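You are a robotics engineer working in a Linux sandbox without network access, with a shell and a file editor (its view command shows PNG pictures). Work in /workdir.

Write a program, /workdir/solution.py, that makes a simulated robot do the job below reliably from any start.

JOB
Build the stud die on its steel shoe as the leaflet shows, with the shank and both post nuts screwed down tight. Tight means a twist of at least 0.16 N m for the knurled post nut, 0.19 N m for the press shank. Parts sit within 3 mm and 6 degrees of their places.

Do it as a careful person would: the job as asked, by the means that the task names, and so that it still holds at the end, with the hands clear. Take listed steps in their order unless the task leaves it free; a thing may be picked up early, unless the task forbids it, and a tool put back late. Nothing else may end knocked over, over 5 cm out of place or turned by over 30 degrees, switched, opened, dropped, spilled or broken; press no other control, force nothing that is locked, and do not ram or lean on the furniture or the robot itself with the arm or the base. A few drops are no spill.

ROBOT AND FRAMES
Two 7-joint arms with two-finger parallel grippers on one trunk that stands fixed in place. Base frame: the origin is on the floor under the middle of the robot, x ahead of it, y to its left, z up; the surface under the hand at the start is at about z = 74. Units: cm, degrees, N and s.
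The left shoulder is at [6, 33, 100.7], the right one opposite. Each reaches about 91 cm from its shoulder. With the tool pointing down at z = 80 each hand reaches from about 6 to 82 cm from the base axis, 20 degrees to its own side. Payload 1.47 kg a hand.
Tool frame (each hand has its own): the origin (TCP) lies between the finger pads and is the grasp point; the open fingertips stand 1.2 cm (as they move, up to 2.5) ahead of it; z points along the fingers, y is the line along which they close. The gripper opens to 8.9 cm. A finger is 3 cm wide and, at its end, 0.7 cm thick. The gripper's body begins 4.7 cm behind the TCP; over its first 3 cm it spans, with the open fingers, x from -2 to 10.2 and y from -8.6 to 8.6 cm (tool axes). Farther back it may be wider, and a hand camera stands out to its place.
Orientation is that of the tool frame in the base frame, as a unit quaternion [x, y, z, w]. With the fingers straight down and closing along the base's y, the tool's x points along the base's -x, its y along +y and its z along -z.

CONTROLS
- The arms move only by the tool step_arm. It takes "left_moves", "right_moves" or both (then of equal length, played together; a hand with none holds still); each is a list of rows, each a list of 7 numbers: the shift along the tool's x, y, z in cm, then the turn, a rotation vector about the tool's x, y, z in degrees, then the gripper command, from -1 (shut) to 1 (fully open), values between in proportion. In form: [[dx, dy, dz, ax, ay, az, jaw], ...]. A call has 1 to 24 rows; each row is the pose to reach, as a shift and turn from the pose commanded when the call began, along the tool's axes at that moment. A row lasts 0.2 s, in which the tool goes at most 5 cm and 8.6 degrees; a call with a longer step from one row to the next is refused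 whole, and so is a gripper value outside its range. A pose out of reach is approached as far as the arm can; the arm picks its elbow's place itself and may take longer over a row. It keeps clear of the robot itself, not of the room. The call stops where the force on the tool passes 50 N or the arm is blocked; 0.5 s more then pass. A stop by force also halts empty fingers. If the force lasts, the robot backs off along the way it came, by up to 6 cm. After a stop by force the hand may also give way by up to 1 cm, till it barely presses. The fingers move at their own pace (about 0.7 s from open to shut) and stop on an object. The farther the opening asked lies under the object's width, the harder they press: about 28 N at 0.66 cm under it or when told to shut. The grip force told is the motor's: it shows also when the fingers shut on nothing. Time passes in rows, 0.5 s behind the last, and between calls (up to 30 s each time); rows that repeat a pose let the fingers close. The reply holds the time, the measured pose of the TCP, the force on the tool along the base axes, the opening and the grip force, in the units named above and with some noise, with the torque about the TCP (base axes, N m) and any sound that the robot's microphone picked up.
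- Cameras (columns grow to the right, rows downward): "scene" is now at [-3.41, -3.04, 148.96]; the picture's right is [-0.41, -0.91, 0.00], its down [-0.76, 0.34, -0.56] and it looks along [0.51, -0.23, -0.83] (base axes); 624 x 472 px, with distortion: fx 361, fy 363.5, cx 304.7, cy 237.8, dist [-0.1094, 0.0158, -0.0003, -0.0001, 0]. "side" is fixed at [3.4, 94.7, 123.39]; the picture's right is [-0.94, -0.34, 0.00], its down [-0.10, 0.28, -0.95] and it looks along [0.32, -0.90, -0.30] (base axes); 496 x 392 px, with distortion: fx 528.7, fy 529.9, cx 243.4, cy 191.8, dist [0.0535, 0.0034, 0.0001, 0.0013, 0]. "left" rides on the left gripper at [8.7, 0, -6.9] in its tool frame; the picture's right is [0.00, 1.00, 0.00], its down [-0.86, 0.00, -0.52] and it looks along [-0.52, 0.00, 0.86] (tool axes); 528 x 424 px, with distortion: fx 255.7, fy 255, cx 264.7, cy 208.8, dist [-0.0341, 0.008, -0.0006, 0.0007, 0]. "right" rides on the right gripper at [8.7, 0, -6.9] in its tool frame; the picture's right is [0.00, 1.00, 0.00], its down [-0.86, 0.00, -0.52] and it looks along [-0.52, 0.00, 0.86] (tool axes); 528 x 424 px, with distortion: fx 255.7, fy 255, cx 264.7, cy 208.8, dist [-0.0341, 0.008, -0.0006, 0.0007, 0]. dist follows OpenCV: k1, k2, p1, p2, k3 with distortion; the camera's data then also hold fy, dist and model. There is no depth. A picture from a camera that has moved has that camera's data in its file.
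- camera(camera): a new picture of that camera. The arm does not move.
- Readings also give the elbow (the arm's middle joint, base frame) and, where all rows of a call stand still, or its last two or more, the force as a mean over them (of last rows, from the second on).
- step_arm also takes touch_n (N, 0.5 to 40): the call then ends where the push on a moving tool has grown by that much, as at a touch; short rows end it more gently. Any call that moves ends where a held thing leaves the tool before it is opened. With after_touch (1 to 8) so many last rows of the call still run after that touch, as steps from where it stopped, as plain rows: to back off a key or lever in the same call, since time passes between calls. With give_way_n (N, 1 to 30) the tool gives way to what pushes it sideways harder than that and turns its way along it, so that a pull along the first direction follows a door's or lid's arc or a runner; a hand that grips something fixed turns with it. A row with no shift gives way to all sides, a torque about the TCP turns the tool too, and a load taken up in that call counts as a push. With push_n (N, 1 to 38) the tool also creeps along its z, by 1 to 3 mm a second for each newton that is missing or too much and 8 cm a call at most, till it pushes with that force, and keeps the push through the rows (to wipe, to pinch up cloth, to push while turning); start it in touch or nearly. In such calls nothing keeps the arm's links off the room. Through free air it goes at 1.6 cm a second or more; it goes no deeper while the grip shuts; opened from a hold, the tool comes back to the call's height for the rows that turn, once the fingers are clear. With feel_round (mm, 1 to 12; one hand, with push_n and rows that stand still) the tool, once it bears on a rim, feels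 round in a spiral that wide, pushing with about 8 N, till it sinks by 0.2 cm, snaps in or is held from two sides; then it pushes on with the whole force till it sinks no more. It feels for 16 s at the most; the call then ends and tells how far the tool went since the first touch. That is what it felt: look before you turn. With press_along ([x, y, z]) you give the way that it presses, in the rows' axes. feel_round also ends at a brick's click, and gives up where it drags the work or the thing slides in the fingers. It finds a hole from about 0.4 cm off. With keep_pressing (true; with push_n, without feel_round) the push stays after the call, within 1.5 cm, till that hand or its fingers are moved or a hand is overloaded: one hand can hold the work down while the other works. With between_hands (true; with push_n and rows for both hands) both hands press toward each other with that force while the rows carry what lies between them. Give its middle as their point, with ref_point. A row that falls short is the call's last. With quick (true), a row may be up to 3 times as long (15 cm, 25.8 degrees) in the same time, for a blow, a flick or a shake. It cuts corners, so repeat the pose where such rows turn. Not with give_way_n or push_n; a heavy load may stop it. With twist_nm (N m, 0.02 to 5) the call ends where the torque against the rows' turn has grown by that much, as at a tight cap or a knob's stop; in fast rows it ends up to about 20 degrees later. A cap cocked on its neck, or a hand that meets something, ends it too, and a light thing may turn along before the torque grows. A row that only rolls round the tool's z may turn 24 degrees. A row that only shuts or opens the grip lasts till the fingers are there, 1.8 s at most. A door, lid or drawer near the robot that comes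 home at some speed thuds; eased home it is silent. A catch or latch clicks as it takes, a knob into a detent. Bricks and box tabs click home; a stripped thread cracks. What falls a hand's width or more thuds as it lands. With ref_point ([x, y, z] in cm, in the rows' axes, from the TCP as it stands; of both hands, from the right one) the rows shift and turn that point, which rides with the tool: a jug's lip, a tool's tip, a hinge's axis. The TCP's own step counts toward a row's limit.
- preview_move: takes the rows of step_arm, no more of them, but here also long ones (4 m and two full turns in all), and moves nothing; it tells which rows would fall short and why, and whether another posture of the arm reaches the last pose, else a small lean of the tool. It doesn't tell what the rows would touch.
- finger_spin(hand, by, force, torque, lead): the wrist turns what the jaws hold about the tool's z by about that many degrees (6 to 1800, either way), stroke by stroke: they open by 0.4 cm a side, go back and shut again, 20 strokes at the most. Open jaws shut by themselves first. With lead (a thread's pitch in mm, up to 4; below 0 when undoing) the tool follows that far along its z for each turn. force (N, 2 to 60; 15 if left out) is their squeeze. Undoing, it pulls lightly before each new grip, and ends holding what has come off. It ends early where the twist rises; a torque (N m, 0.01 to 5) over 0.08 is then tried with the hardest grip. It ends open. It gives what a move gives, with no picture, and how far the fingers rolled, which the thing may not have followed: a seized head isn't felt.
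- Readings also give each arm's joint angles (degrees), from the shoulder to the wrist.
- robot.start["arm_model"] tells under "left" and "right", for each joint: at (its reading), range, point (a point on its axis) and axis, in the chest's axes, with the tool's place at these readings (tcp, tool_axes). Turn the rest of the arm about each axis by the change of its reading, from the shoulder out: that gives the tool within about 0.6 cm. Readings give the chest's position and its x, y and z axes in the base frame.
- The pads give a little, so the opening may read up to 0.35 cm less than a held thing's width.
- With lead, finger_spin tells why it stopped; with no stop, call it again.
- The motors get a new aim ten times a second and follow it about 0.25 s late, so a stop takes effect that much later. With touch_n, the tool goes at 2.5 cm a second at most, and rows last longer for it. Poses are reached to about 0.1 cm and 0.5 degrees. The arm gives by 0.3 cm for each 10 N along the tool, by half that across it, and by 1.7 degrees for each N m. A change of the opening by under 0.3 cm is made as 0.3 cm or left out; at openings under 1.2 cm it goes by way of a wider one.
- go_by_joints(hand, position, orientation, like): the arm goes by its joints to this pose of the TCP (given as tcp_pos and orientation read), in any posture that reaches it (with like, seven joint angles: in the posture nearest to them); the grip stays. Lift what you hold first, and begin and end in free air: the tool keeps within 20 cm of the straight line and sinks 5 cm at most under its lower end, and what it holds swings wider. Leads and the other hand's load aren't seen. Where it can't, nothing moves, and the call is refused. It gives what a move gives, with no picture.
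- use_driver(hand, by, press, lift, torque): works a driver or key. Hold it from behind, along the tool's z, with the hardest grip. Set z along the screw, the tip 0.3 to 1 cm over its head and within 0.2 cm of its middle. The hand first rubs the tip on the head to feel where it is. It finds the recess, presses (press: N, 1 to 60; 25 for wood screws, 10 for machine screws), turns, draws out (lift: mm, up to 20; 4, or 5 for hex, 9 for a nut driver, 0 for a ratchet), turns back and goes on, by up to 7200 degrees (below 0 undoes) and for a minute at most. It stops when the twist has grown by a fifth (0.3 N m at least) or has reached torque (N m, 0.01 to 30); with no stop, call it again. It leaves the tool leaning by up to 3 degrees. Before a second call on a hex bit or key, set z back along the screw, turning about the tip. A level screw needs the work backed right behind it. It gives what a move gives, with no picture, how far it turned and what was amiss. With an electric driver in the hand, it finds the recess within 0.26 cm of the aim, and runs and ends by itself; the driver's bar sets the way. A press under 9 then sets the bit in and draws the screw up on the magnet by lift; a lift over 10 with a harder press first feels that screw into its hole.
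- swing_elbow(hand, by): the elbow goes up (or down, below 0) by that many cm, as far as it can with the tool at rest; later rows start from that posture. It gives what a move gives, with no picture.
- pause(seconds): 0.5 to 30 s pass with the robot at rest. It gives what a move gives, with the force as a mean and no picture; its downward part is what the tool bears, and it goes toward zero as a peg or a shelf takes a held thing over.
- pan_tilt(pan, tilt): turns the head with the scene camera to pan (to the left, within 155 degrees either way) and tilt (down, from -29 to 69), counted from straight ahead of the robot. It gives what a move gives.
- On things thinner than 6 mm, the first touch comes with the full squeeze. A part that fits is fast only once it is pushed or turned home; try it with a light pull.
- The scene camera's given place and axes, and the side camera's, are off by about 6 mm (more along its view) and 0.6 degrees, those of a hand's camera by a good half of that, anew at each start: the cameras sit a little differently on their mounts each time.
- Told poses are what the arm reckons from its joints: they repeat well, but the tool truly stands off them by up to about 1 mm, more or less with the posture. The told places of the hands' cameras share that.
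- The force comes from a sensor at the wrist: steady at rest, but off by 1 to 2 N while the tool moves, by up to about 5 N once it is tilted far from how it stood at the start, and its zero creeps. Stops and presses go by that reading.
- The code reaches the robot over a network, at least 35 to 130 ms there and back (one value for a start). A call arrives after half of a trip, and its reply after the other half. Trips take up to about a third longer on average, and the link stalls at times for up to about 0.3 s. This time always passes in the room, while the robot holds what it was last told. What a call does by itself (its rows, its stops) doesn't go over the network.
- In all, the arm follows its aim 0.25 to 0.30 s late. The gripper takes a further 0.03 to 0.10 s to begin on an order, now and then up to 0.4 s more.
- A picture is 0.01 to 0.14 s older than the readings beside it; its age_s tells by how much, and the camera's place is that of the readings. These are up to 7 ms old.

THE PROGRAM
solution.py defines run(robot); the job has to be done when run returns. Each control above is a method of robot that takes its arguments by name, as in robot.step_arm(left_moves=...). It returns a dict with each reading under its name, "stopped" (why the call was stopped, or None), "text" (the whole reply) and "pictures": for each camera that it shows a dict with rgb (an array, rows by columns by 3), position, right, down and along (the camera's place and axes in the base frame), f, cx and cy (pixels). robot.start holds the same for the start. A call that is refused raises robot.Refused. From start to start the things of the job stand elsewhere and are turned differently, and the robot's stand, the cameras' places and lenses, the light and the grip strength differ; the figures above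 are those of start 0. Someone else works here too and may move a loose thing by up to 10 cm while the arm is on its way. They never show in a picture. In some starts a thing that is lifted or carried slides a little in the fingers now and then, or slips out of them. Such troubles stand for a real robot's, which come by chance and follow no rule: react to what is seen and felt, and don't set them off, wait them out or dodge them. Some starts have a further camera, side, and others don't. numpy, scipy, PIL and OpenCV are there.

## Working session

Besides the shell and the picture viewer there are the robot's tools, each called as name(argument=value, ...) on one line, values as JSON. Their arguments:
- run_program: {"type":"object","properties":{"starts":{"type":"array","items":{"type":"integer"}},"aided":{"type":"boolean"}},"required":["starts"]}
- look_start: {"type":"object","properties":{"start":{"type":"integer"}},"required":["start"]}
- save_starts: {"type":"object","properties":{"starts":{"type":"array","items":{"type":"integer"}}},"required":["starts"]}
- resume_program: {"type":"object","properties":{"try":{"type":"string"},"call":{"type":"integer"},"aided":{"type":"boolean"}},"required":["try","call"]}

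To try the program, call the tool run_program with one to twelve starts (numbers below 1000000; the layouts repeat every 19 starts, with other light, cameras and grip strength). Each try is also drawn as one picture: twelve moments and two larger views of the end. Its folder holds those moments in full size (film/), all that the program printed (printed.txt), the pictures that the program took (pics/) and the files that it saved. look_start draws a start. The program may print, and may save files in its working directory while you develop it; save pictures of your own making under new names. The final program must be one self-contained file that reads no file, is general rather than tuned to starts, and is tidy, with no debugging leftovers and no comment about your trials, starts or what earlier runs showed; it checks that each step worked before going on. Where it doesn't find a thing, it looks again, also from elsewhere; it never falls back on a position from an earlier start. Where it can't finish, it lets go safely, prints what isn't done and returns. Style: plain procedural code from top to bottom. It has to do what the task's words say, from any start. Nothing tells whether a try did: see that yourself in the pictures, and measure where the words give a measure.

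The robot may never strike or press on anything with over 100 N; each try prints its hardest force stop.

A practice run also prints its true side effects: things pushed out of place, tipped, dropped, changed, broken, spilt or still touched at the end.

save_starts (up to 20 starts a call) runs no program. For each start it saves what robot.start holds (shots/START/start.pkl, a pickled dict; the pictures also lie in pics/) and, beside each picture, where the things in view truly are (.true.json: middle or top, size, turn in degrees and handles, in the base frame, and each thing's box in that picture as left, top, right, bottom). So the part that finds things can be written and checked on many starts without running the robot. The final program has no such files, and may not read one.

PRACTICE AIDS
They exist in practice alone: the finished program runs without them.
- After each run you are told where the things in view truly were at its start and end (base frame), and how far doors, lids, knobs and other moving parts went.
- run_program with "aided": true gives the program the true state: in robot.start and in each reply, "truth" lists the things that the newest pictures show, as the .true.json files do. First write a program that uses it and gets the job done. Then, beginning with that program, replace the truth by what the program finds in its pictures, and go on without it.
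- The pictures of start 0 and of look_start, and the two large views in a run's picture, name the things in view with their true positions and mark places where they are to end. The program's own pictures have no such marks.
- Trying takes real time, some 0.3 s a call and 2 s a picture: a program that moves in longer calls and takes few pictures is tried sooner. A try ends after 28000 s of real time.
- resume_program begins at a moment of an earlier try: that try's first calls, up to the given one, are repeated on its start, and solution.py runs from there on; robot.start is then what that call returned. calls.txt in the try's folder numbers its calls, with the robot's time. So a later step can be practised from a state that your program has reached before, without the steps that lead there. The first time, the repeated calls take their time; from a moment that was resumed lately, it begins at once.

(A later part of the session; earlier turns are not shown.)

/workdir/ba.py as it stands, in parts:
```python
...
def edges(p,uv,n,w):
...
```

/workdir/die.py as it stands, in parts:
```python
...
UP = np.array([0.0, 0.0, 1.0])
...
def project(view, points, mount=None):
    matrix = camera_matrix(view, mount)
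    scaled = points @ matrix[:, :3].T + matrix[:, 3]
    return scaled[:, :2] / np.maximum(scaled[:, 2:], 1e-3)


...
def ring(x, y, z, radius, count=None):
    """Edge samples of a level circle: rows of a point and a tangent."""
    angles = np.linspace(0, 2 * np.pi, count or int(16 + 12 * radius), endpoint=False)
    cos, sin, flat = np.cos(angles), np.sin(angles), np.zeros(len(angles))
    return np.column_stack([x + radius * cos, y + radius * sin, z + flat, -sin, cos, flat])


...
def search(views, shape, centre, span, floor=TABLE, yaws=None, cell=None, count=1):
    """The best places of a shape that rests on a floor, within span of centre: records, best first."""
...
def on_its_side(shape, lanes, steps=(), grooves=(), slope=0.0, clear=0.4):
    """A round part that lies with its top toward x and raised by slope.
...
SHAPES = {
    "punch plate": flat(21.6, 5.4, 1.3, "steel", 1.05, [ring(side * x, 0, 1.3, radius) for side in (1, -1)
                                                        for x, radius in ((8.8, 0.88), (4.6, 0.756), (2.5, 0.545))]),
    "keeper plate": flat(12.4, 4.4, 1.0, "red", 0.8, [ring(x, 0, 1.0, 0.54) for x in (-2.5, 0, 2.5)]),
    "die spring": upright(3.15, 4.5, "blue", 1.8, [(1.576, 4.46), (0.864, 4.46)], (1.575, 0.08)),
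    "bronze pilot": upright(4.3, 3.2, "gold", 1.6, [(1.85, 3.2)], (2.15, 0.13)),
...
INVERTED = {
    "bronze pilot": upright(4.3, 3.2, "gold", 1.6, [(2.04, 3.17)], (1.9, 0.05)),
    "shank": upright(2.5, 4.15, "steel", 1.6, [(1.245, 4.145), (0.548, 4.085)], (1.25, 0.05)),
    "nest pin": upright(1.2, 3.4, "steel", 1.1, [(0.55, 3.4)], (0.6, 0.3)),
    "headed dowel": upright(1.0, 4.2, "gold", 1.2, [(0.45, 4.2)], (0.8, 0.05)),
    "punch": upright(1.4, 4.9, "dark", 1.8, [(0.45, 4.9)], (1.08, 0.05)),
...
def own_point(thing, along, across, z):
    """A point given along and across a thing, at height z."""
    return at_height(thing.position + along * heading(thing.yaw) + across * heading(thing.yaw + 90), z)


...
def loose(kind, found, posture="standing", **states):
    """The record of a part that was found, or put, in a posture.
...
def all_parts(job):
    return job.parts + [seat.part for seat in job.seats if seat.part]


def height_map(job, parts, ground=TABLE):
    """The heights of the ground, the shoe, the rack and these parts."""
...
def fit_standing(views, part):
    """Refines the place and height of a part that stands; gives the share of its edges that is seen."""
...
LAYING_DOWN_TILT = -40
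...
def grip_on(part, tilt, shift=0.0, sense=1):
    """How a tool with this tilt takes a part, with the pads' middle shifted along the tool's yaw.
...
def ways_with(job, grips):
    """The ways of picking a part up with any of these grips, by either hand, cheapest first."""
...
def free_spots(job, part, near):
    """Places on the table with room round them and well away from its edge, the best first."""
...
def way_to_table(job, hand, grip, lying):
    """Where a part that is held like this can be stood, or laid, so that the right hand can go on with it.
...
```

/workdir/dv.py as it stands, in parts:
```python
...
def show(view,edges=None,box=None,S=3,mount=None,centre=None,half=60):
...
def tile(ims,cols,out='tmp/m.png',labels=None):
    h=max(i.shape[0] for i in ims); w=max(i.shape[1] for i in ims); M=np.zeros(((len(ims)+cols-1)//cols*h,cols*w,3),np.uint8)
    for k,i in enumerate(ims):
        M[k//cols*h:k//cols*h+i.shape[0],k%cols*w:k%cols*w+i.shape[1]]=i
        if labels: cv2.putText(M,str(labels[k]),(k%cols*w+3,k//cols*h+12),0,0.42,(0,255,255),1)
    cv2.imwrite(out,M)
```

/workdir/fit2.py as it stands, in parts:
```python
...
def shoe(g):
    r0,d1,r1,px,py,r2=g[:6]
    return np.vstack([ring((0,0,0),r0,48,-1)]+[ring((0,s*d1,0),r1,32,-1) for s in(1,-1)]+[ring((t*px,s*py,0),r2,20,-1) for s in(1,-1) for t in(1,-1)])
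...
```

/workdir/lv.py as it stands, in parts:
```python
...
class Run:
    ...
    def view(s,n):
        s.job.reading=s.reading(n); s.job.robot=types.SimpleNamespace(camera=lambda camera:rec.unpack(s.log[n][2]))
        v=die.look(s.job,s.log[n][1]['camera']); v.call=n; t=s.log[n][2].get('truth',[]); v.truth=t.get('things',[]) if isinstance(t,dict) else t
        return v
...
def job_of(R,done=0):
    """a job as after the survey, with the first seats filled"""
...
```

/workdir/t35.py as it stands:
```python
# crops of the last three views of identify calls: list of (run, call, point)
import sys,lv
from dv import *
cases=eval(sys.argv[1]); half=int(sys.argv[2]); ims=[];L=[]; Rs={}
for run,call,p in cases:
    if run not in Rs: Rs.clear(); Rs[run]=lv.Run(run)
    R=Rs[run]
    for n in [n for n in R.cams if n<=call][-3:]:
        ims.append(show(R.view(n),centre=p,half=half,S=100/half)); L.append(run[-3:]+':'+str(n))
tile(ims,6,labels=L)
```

View /workdir/tmp/m.png

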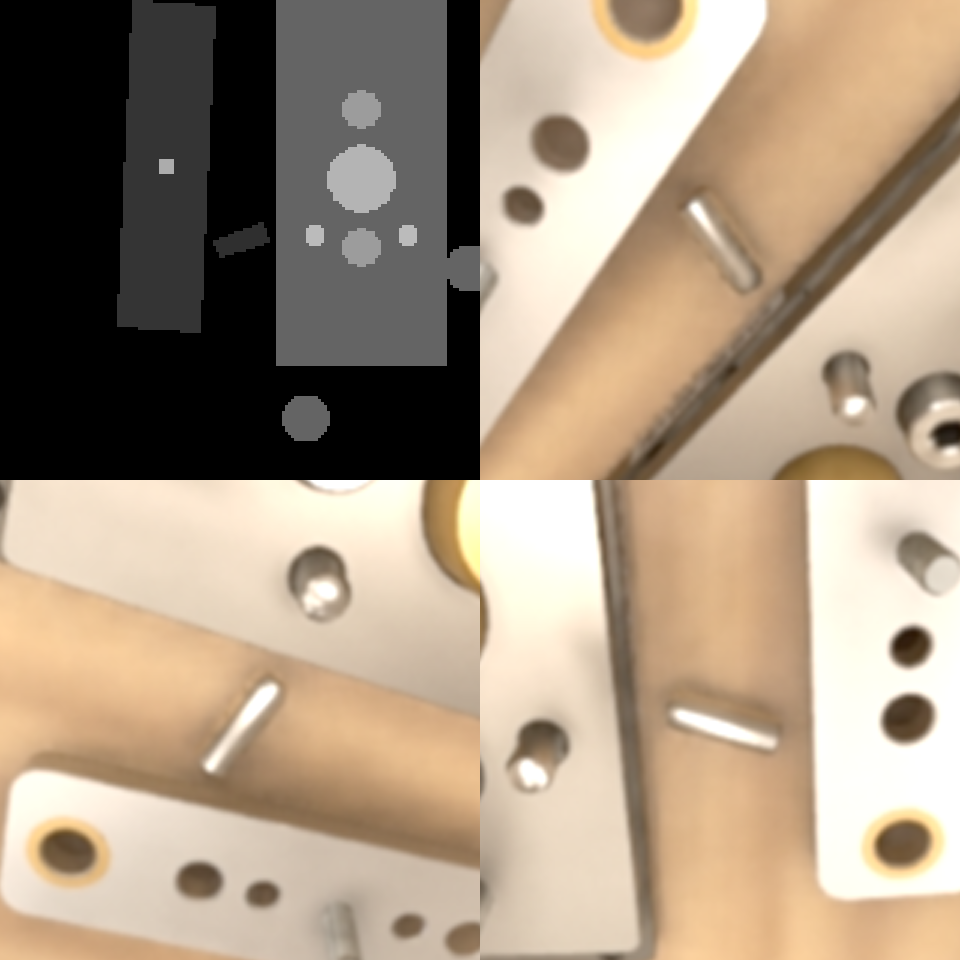

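```bash
cd /workdir; cat > t37.py <<'E'
import lv,die,cv2
from dv import *
R=lv.Run('024_start104'); job=lv.job_of(R,6); job.working='right'
print(job.shoe,job.rack.position,job.front,job.wall)
p=loose('nest pin',Record(position=np.array([60,-29,74.]),yaw=0.,score=.7),'inverted',stray=True); job.parts.append(p)
T=ways_with(job,[grip_on(p,LAYING_DOWN_TILT)])
print([(round(w.cost,1),w.hand,w.yaw,w.gap) for w in T])
for w in T[:2]: print(way_to_table(job,w.hand,w.grip,True))
S=free_spots(job,p,(p.position+job.shoe.position)/2); print(len(S),[s[:2].round().tolist() for s in S[:30]])
h=height_map(job,all_parts(job),job.ground)
cv2.imwrite('tmp/m.png',np.clip((h-74)*40,0,255).astype(np.uint8))
E
python t37.py
```

```text
namespace(position=array([65.03, -9.93, 74.  ]), yaw=np.float64(90.08)) [69.03 21.07 74.  ] 44.63 -70.13000000000001
[(np.float64(3.2), 'right', 140.0, 1.3), (np.float64(4.2), 'right', 140.0, 0.7), (np.float64(6.8), 'left', 0.0, 1.3), (np.float64(7.8), 'left', 0.0, 0.7)]
None
None
110 [[60.0, -29.0], [58.0, -29.0], [62.0, -29.0], [58.0, -27.0], [62.0, -27.0], [60.0, -27.0], [62.0, -31.0], [60.0, -31.0], [56.0, -27.0], [58.0, -31.0], [56.0, -29.0], [64.0, -27.0], [64.0, -31.0], [64.0, -29.0], [56.0, -31.0], [58.0, -47.0], [60.0, -47.0], [62.0, -47.0], [56.0, -47.0], [60.0, -49.0], [58.0, -49.0], [62.0, -49.0], [64.0, -47.0], [68.0, -33.0], [66.0, -33.0], [66.0, -47.0], [56.0, -49.0], [60.0, -51.0], [58.0, -51.0], [56.0, -51.0]]
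```

View /workdir/tmp/m.png

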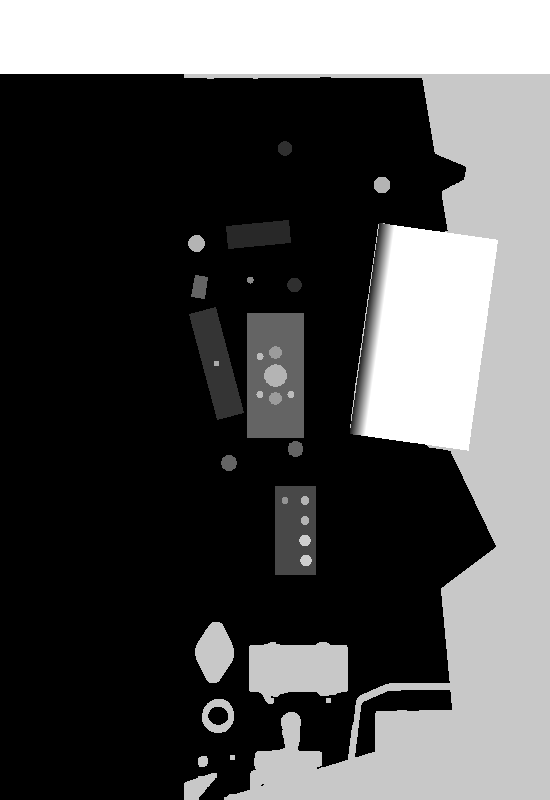

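```bash
cd /workdir; python t35.py "[('024_start109',339,(43.4,-30.7,77.1)),('024_start109',386,(43.0,-30.3,77.1)),('024_start109',508,(42.7,-31.2,77.1)),('024_start102',353,(53.9,-7,77.1)),('024_start108',407,(51.2,6.5,76.5)),('024_start103',236,(37.7,-30,76))]" 55; grep leads runs/024_start109/out.txt | head -8 | cut -c1-200
```

```text
  leads ['anvil'] [([40.8, -20.0], 0.34), ([32.4, -2.7], 0.0), ([39.5, 28.3], 0.0)]
  leads ['nest pin'] [([43.4, -30.8], 0.62), ([41.9, 12.0], 0.0)]
  leads ['nest pin'] [([43.2, -30.6], 0.59), ([43.5, -30.5], 0.0), ([41.9, 12.0], 0.0)]
  leads ['nest pin'] [([43.2, -30.8], 0.58), ([42.7, -28.2], 0.0), ([43.5, -30.5], 0.0), ([41.9, 12.0], 0.0)]
  leads ['nest pin'] [([42.6, -31.2], 0.62), ([42.8, -28.1], 0.0), ([42.7, -28.2], 0.0), ([43.5, -30.5], 0.0)]
  leads ['nest pin'] [([42.6, -31.2], 0.61), ([40.3, -28.5], 0.0), ([42.8, -28.1], 0.0), ([42.7, -28.2], 0.0)]
  leads ['nest pin'] [([42.6, -31.2], 0.61), ([39.6, -28.5], 0.0), ([40.3, -28.5], 0.0), ([42.8, -28.1], 0.0)]
  leads ['nest pin'] [([42.8, -31.2], 0.62), ([39.9, -29.0], 0.0), ([39.6, -28.5], 0.0), ([40.3, -28.5], 0.0)]
```

View /workdir/tmp/m.png

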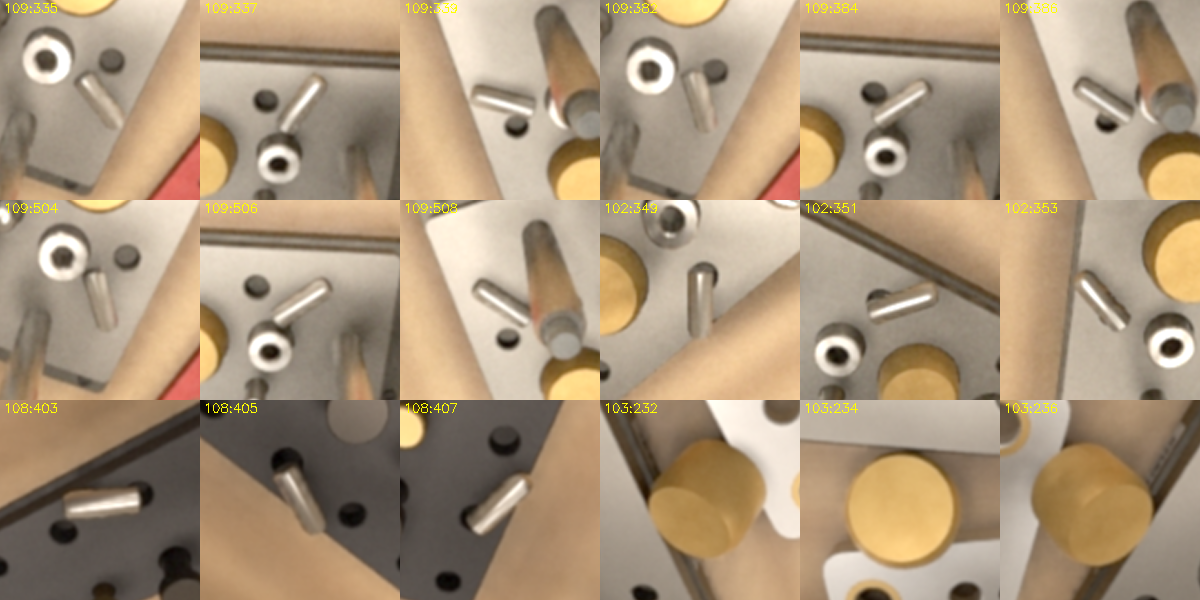

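```bash
cd /workdir; cat > t38.py <<'E'
import lv,re
from dv import *
def mottle(view,centre):
    disc=np.vstack([ring(0,0,0,r,int(70*r)) for r in (0.1,0.2,0.3)])[:,:3]+centre
    sh=cv2.remap(view.layers,project(view,disc)[None].astype(np.float32),None,cv2.INTER_LINEAR)[0,:,:3].mean(1)
    return sh.std()
def case(R,calls,p):
    V=[R.view(n) for n in calls]
    f=loose('nest pin',search(V,SHAPES['nest pin'],p,0.6,p[2])[0]); g=loose('nest pin',search(V,INVERTED['nest pin'],p,0.6,p[2])[0],'inverted')
    out=[]
    for x in (f,g):
        s=fit_standing(V,x); out.append((round(x.score,2),round(s,2),round(x.position[2]-p[2],2),np.round([mottle(v,x.position+(x.looks.edges[0,2]+(0.15 if x is f else 0))*UP) for v in V],2).tolist()))
    return out
for run,cs in (('024_start102',[(284,(65.32,-14.86,74)),(381,(65.18,-14.91,74)),(424,(65.18,-14.91,74))]),('024_start108',[(483,(43.1,-6,74)),(526,(43.1,-6,74))]),('024_start104',[(444,(50.14,3.2,74))])):
    R=lv.Run(run)
    for c,p in cs: print(run,c,case(R,[n for n in R.cams if n<=c][-3:],np.array(p,float)))
# seated pins, seen by inspect_seat of later pins
for run in ('024_start102','024_start104','024_start105','024_start107','024_start108','024_start109'):
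    R=lv.Run(run); k=0; done=0
    for i,l in enumerate(R.out):
        if re.match(r'nest pin [\d.]+ call',l): k+=1
        if l.startswith('  inspect nest pin') and k>1 and done<2:
            c=int([m for m in R.out[:i] if m.startswith('TROUBLE')][-1].split()[3]); calls=[n for n in R.cams if n>c][:3]
            p=own_point(R.shoe,3.8,3.1,75.3); print(run,'seated',c,case(R,calls,p)); done+=1
E
python t38.py
```

```text
024_start102 284 [(0.57, 0.48, np.float64(0.04), [0.3400000035762787, 0.5, 0.3199999928474426]), (0.55, 0.38, np.float64(-0.26), [0.36000001430511475, 0.49000000953674316, 0.3499999940395355])]
024_start102 381 [(0.68, 0.68, np.float64(0.27), [0.05000000074505806, 0.05999999865889549, 0.07000000029802322]), (0.7, 0.73, np.float64(-0.02), [0.05000000074505806, 0.05000000074505806, 0.07000000029802322])]
024_start102 424 [(0.62, 0.76, np.float64(0.28), [0.05999999865889549, 0.05999999865889549, 0.05000000074505806]), (0.7, 0.64, np.float64(-0.02), [0.05999999865889549, 0.05000000074505806, 0.05000000074505806])]
024_start108 483 [(0.71, 0.76, np.float64(0.16), [0.10000000149011612, 0.05999999865889549, 0.07999999821186066]), (0.72, 0.67, np.float64(-0.04), [0.10000000149011612, 0.05000000074505806, 0.07999999821186066])]
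024_start108 526 [(0.73, 0.73, np.float64(0.15), [0.10000000149011612, 0.05999999865889549, 0.07999999821186066]), (0.72, 0.74, np.float64(-0.05), [0.10000000149011612, 0.05000000074505806, 0.07000000029802322])]
024_start104 444 [(0.77, 0.82, np.float64(0.17), [0.07999999821186066, 0.05000000074505806, 0.03999999910593033]), (0.79, 0.64, np.float64(-0.06), [0.07999999821186066, 0.05000000074505806, 0.03999999910593033])]
024_start102 seated 313 [(0.69, 0.45, np.float64(-0.06), [0.41999998688697815, 0.3499999940395355, 0.33000001311302185]), (0.7, 0.58, np.float64(0.13), [0.4099999964237213, 0.4099999964237213, 0.17000000178813934])]
024_start102 seated 384 [(0.71, 0.42, np.float64(-0.06), [0.44999998807907104, 0.41999998688697815, 0.38999998569488525]), (0.68, 0.53, np.float64(0.08), [0.4099999964237213, 0.4300000071525574, 0.20999999344348907])]
024_start104 seated 297 [(0.63, 0.42, np.float64(-0.14), [0.38999998569488525, 0.30000001192092896, 0.25]), (0.57, 0.44, np.float64(0.14), [0.3700000047683716, 0.3499999940395355, 0.20999999344348907])]
024_start104 seated 308 [(0.64, 0.52, np.float64(0.17), [0.4000000059604645, 0.33000001311302185, 0.18000000715255737]), (0.56, 0.44, np.float64(0.17), [0.4099999964237213, 0.3700000047683716, 0.25])]
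024_start105 seated 374 [(0.72, 0.58, np.float64(-0.09), [0.33000001311302185, 0.30000001192092896, 0.23999999463558197]), (0.67, 0.41, np.float64(-0.0), [0.3400000035762787, 0.3100000023841858, 0.14000000059604645])]
024_start105 seated 397 [(0.74, 0.47, np.float64(0.05), [0.27000001072883606, 0.15000000596046448, 0.25]), (0.68, 0.53, np.float64(0.01), [0.25999999046325684, 0.17000000178813934, 0.23000000417232513])]
024_start107 seated 179 [(0.72, 0.5, np.float64(0.21), [0.25, 0.1899999976158142, 0.33000001311302185]), (0.71, 0.59, np.float64(-0.02), [0.2199999988079071, 0.20999999344348907, 0.2800000011920929])]
024_start108 seated 319 [(0.72, 0.48, np.float64(-0.1), [0.1899999976158142, 0.3199999928474426, 0.38999998569488525]), (0.67, 0.41, np.float64(0.11), [0.25999999046325684, 0.2800000011920929, 0.38999998569488525])]
024_start108 seated 367 [(0.72, 0.47, np.float64(-0.03), [0.38999998569488525, 0.3199999928474426, 0.17000000178813934]), (0.64, 0.44, np.float64(-0.27), [0.38999998569488525, 0.3799999952316284, 0.28999999165534973])]
024_start109 seated 299 [(0.7, 0.38, np.float64(-0.12), [0.2800000011920929, 0.12999999523162842, 0.2199999988079071]), (0.68, 0.47, np.float64(-0.05), [0.4099999964237213, 0.2800000011920929, 0.12999999523162842])]
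024_start109 seated 345 [(0.73, 0.58, np.float64(-0.01), [0.12999999523162842, 0.3499999940395355, 0.38999998569488525]), (0.67, 0.5, np.float64(-0.02), [0.15000000596046448, 0.33000001311302185, 0.3700000047683716])]
```

```bash
cd /workdir; cat rp.py rec.py ed.py flip.py t30.py; nproc; free -g
```

```text
"""replay a run offline with the code that ran it (or current die.py)"""
import sys,rec,io,contextlib,importlib.util,glob,numpy as np
def replay(run,quiet=True,code=None):
    d=glob.glob(f'runs/{run}*')[0]
    import die
    if not code:
        import types; die=types.ModuleType('old'); exec(open(d+'/code.txt').read(),die.__dict__)
    die.VIEWS=[]
    with contextlib.redirect_stdout(io.StringIO() if quiet else sys.stdout):
        try: die.run(rec.Tape(None,d+'/log.pkl'))
        except (rec.End,Exception) as e: err=repr(e)
        else: err=None
    print('replay',run,err); return die.JOB,die.VIEWS
import pickle, cv2, numpy as np, traceback
CODE=open('/workdir/die.py').read()
def pack(r):
    r=dict(r); r['pictures']={k:{**p,'rgb':cv2.imencode('.png',p['rgb'])[1]} for k,p in (r.get('pictures') or {}).items()}; return r
def unpack(r):
    r=dict(r); r['pictures']={k:{**p,'rgb':cv2.imdecode(p['rgb'],1)} for k,p in r['pictures'].items()}; return r
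class Refused(Exception): pass
class End(BaseException): pass
class Tape:
    """records calls to a live robot; first replays `old` (a log) for `upto` calls"""
    def __init__(s,robot=None,old=None,upto=None):
        s.robot=robot; s.old=pickle.load(open(old,'rb')) if old else None
        s.upto=0 if not old else (len(s.old)-1 if upto is None else upto)
        s.log=[s.old[0]] if old else [('start',{},pack(robot.start))]
        s.start=unpack(s.log[0][2]); s.Refused=robot.Refused if robot else Refused
    def __getattr__(s,name):
        def call(**kw):
            n=len(s.log)
            if n<=s.upto:
                nm,k,r=s.old[n]
                if nm!=name: raise End(f'replay diverged at call {n}: {nm} vs {name}')
                s.log.append(s.old[n])
                if isinstance(r,str): raise s.Refused(r)
                return unpack(r)
            if s.robot is None: raise End('end of tape')
            try: r=getattr(s.robot,name)(**kw)
            except s.Refused as e: s.log.append((name,kw,str(e))); raise
            s.log.append((name,kw,pack(r))); return r
        return call
def play(robot,fn,old=None,upto=None):
    t=Tape(robot,old,upto)
    import contextlib
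    f=open('out.txt','w',buffering=1)
    try:
        with contextlib.redirect_stdout(f): fn(t)
    except Exception: traceback.print_exc(file=f)
    finally: f.close(); L=open('out.txt').read().split('\n'); print(sum('left the tool' in str(c[2]['text']) for c in t.log[1:] if isinstance(c[2],dict)),'slips',sum(l.startswith('INJECT') for l in L),'injected',sum('looking again' in l for l in L),'troubles',' / '.join(l.strip()[:70] for l in L if l.startswith(('GAVE','die.','Not fitted','The die','Stopping')) or 'Error' in l or 'Refused' in l)[:300]); pickle.dump(t.log,open('log.pkl','wb')); open('code.txt','w').write(CODE); pass
def sub(f,a,b):
    f='/workdir/src/'+f+'.py'; s=open(f).read(); assert s.count(a)==1,(f,a,s.count(a)); open(f,'w').write(s.replace(a,b))
def fn(f,name,text):
    """replace top-level def name (up to next top-level thing)"""
    import re
    f='/workdir/src/'+f+'.py'; s=open(f).read(); i=s.index('def '+name+'(')
    m=re.search(r'\n\n\n(?=\S)',s[i:]); k=i+m.start() if m else len(s.rstrip('\n'))
    open(f,'w').write(s[:i]+text.strip('\n')+s[k:] if text.strip() else s[:i]+s[k:].lstrip('\n'))
"""dev: stands, lays and inverts each kind of part on the table and looks at it from three sides"""
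import numpy as np, die, traceback
from die import *
import inject
KINDS=['anvil','nest pin','bronze pilot','shank','headed dowel','punch','stop collar','die spring','post nut']
def ident(job,part,label):
    strike_off(job,part); n=len(job.robot.log)
    f=identify(job,[part.kind],part.position); print('IDENT',label,'|',part.kind,'|',len(job.robot.log)-1,'|',np.round(part.position,2).tolist(),'|',round(part.yaw),'|',inject.truth(job,part.kind,len(job.robot.log)-n))
    job.parts.append(part)
def last(job): return job.parts[-1]
def hook(job):
    top=die.toppled
    for kind in KINDS:
        job.die_views, job.struck_off, job.tried, job.letdowns=[],[],[],[]
        print('KIND',kind,job.reading['time'],len(job.robot.log)-1)
        try:
            p=[p for p in job.parts if p.kind==kind][0]; seat=[s for s in job.seats if s.kind==kind][0]
            if kind=='shank':
                ident(job,p,'lying')
                for _ in range(4):
                    p=[p for p in job.parts if p.kind==kind][0]
                    if p.lying: go_on_with(job,seat,p)
            else: assert move_on_table(job,ways_to_take(job,p),False)
            p=last(job); ident(job,p,'standing')
            if kind=='post nut': continue
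            assert move_on_table(job,ways_with(job,[grip_on(p,-40)]),True)
            p=last(job); ident(job,p,'lying')
            if kind in ('stop collar','die spring'):
                assert move_on_table(job,ways_with(job,[grip_on(p,50)]),False); continue
            q=variant(p,yaw=p.yaw+180,shape=INVERTED[kind])
            if kind in HEADED: die.toppled=lambda part:(90.0+LYING[part.kind].slope if part.lying else 0.0)
            if not ways_with(job,[grip_on(q,50)]):
                die.toppled=top; p.yaw+=180*(kind not in HEADED); p.turn=180.0*(kind in HEADED)
                assert move_on_table(job,ways_to_take(job,p),True); p=last(job); q=variant(p,shape=INVERTED[kind])
                if kind in HEADED: p.yaw+=180; die.toppled=lambda part:(90.0+LYING[part.kind].slope if part.lying else 0.0)
            assert move_on_table(job,ways_with(job,[grip_on(q,50)]),False); die.toppled=top
            p=last(job); ident(job,p,'inverted')
            strike_off(job,p); p=loose(kind,p,'inverted',stray=True); job.parts.append(p)
            for _ in range(3):
                p=last(job)
                if p.lying or p.inverted: assert go_on_with(job,seat,p)
            ident(job,last(job),'standing')
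        except Exception as e:
            die.toppled=top; print('FAILED',kind,repr(e),'; looking again'); print(traceback.format_exc()[-400:])
            try:
                free_hand(job); job.die_views=[]; survey_again(job); print('  truth',inject.truth(job,kind,60))
            except Exception as e: print('FAILED2',traceback.format_exc()[-600:]); return
def run(tape):
    die.HOOK=hook; die.run(tape)
# crops of the identify views of run 022 for a kind and label
import sys,lv,numpy as np,cv2,die
from dv import *
def idents(run):
    R=lv.Run(run); out=[]
    for l in R.out:
        if l.startswith('IDENT'):
            f=[x.strip() for x in l[5:].split('|')]; n=int(f[2]); cams=[c for c in R.cams if c<=n][-3:]
            out.append((f[0],f[1],cams,np.array(eval(f[3])),float(f[4]),eval(f[5])))
    return R,out
def crop(v,p,half=30,zoom=5):
    c=project(v,np.array([p]))[0]; M=np.array([[zoom,0,(half-c[0])*zoom],[0,zoom,(half-c[1])*zoom]])
    return (np.clip(cv2.warpAffine(v.image,M,(2*half*zoom,)*2,flags=cv2.INTER_CUBIC),0,1)*255).astype(np.uint8)
if __name__=='__main__':
    kind=sys.argv[1]; labels=sys.argv[2].split(','); rows=[]
    for s in sys.argv[3].split(','):
        R,I=idents('022_start'+s)
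        for lab in labels:
            for l,k,cams,p,y,t in I:
                if l==lab and k==kind:
                    rows.append(np.hstack([crop(R.view(c),p+[0,0,1.5],int(sys.argv[4]),int(sys.argv[5])) for c in cams])); break
    n=len(labels); rows+= [0*rows[0]]*(-len(rows)%n)
    cv2.imwrite('tmp/m.png',np.vstack([np.hstack(rows[i:i+n]) for i in range(0,len(rows),n)])[...,::-1])
2
               total        used        free      shared  buff/cache   available
Mem:               3           0           2           0           0           3
Swap:              0           0           0
```

```bash
cd /workdir; cp -r src tmp/src024; cat > t39.py <<'E'
import lv,re
from dv import *
R=lv.Run('024_start102')
C=[]
for i,l in enumerate(R.out):
    if l.startswith('IDENT ? | post nut'):
        f=l.split('|'); m=re.search(r'\[ ?([-\d. ]+)\] \d+ ([\d.]+)',R.out[i-1]); p=np.array(m.group(1).split(),float)
        if 58<p[0]<70 and -13<p[1]<0 or float(m.group(2))>0.9: C.append((int(f[2]),p,float(m.group(2))))
print(len(C)); C=C[:6]+C[-1:]
VV=[([R.view(n) for n in [n for n in R.cams if n<=c][-3:]],p) for c,p,s in C]
for lanes in ((0.15,),(0.25,),(0.2,0.45),(0.3,0.6),(0.15,0.4,0.65),(1,),(0.3,1)):
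    sh=on_its_side(SHAPES['post nut'],lanes)
    print(lanes,[(lambda f:(round(f.score,2),int(f.yaw),np.round(f.position-p,1)[:2].tolist()))(search(V,sh,p,2.2)[0]) for V,p in VV])
ims=[]
for V,p in VV[:6]: ims+=[show(v,centre=p+[0,0,1.4],half=33,S=3) for v in V]
tile(ims,6)
E
python t39.py
```

```text
12
(0.15,) [(0.76, 80, [-0.2, -0.3]), (0.66, 110, [-0.2, 0.1]), (0.68, 110, [-0.2, 0.1]), (0.71, 110, [0.9, 0.1]), (0.66, 110, [-0.3, 0.4]), (0.67, 110, [0.3, 0.3]), (0.36, 120, [0.1, -0.3])]
(0.25,) [(0.76, 80, [0.1, -0.3]), (0.67, 110, [0.1, 0.3]), (0.64, 110, [0.3, 0.3]), (0.69, 110, [1.2, 0.3]), (0.66, 110, [-0.5, 0.3]), (0.66, 110, [0.4, 0.3]), (0.36, 0, [-0.2, -0.2])]
(0.2, 0.45) [(0.76, 80, [0.1, -0.3]), (0.63, 110, [0.0, 0.3]), (0.62, 110, [0.3, 0.3]), (0.7, 110, [0.9, 0.1]), (0.65, 110, [0.1, 0.6]), (0.63, 110, [0.4, 0.3]), (0.37, 170, [-0.2, -0.3])]
(0.3, 0.6) [(0.78, 80, [0.0, -0.3]), (0.66, 110, [0.1, 0.3]), (0.65, 110, [0.1, 0.3]), (0.7, 110, [0.8, 0.1]), (0.65, 110, [0.0, 0.4]), (0.65, 110, [0.3, 0.3]), (0.38, 0, [-0.2, 0.0])]
(0.15, 0.4, 0.65) [(0.78, 80, [-0.2, -0.3]), (0.63, 110, [-0.2, 0.1]), (0.64, 110, [-0.2, 0.1]), (0.7, 110, [0.9, 0.1]), (0.63, 110, [0.0, 0.4]), (0.62, 110, [0.3, 0.3]), (0.4, 0, [-0.2, 0.0])]
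(1,) [(0.48, 80, [-0.1, -0.4]), (0.43, 110, [-0.1, 0.2]), (0.42, 110, [0.0, 0.2]), (0.42, 110, [1.0, 0.0]), (0.4, 110, [-0.1, 0.5]), (0.45, 110, [0.0, 0.3]), (0.44, 120, [0.0, 0.0])]
(0.3, 1) [(0.46, 80, [0.0, -0.4]), (0.34, 120, [-0.3, 0.5]), (0.33, 110, [0.0, 0.3]), (0.4, 120, [0.9, 0.0]), (0.34, 110, [-0.3, 0.6]), (0.39, 110, [0.0, 0.3]), (0.46, 120, [0.0, 0.0])]
```

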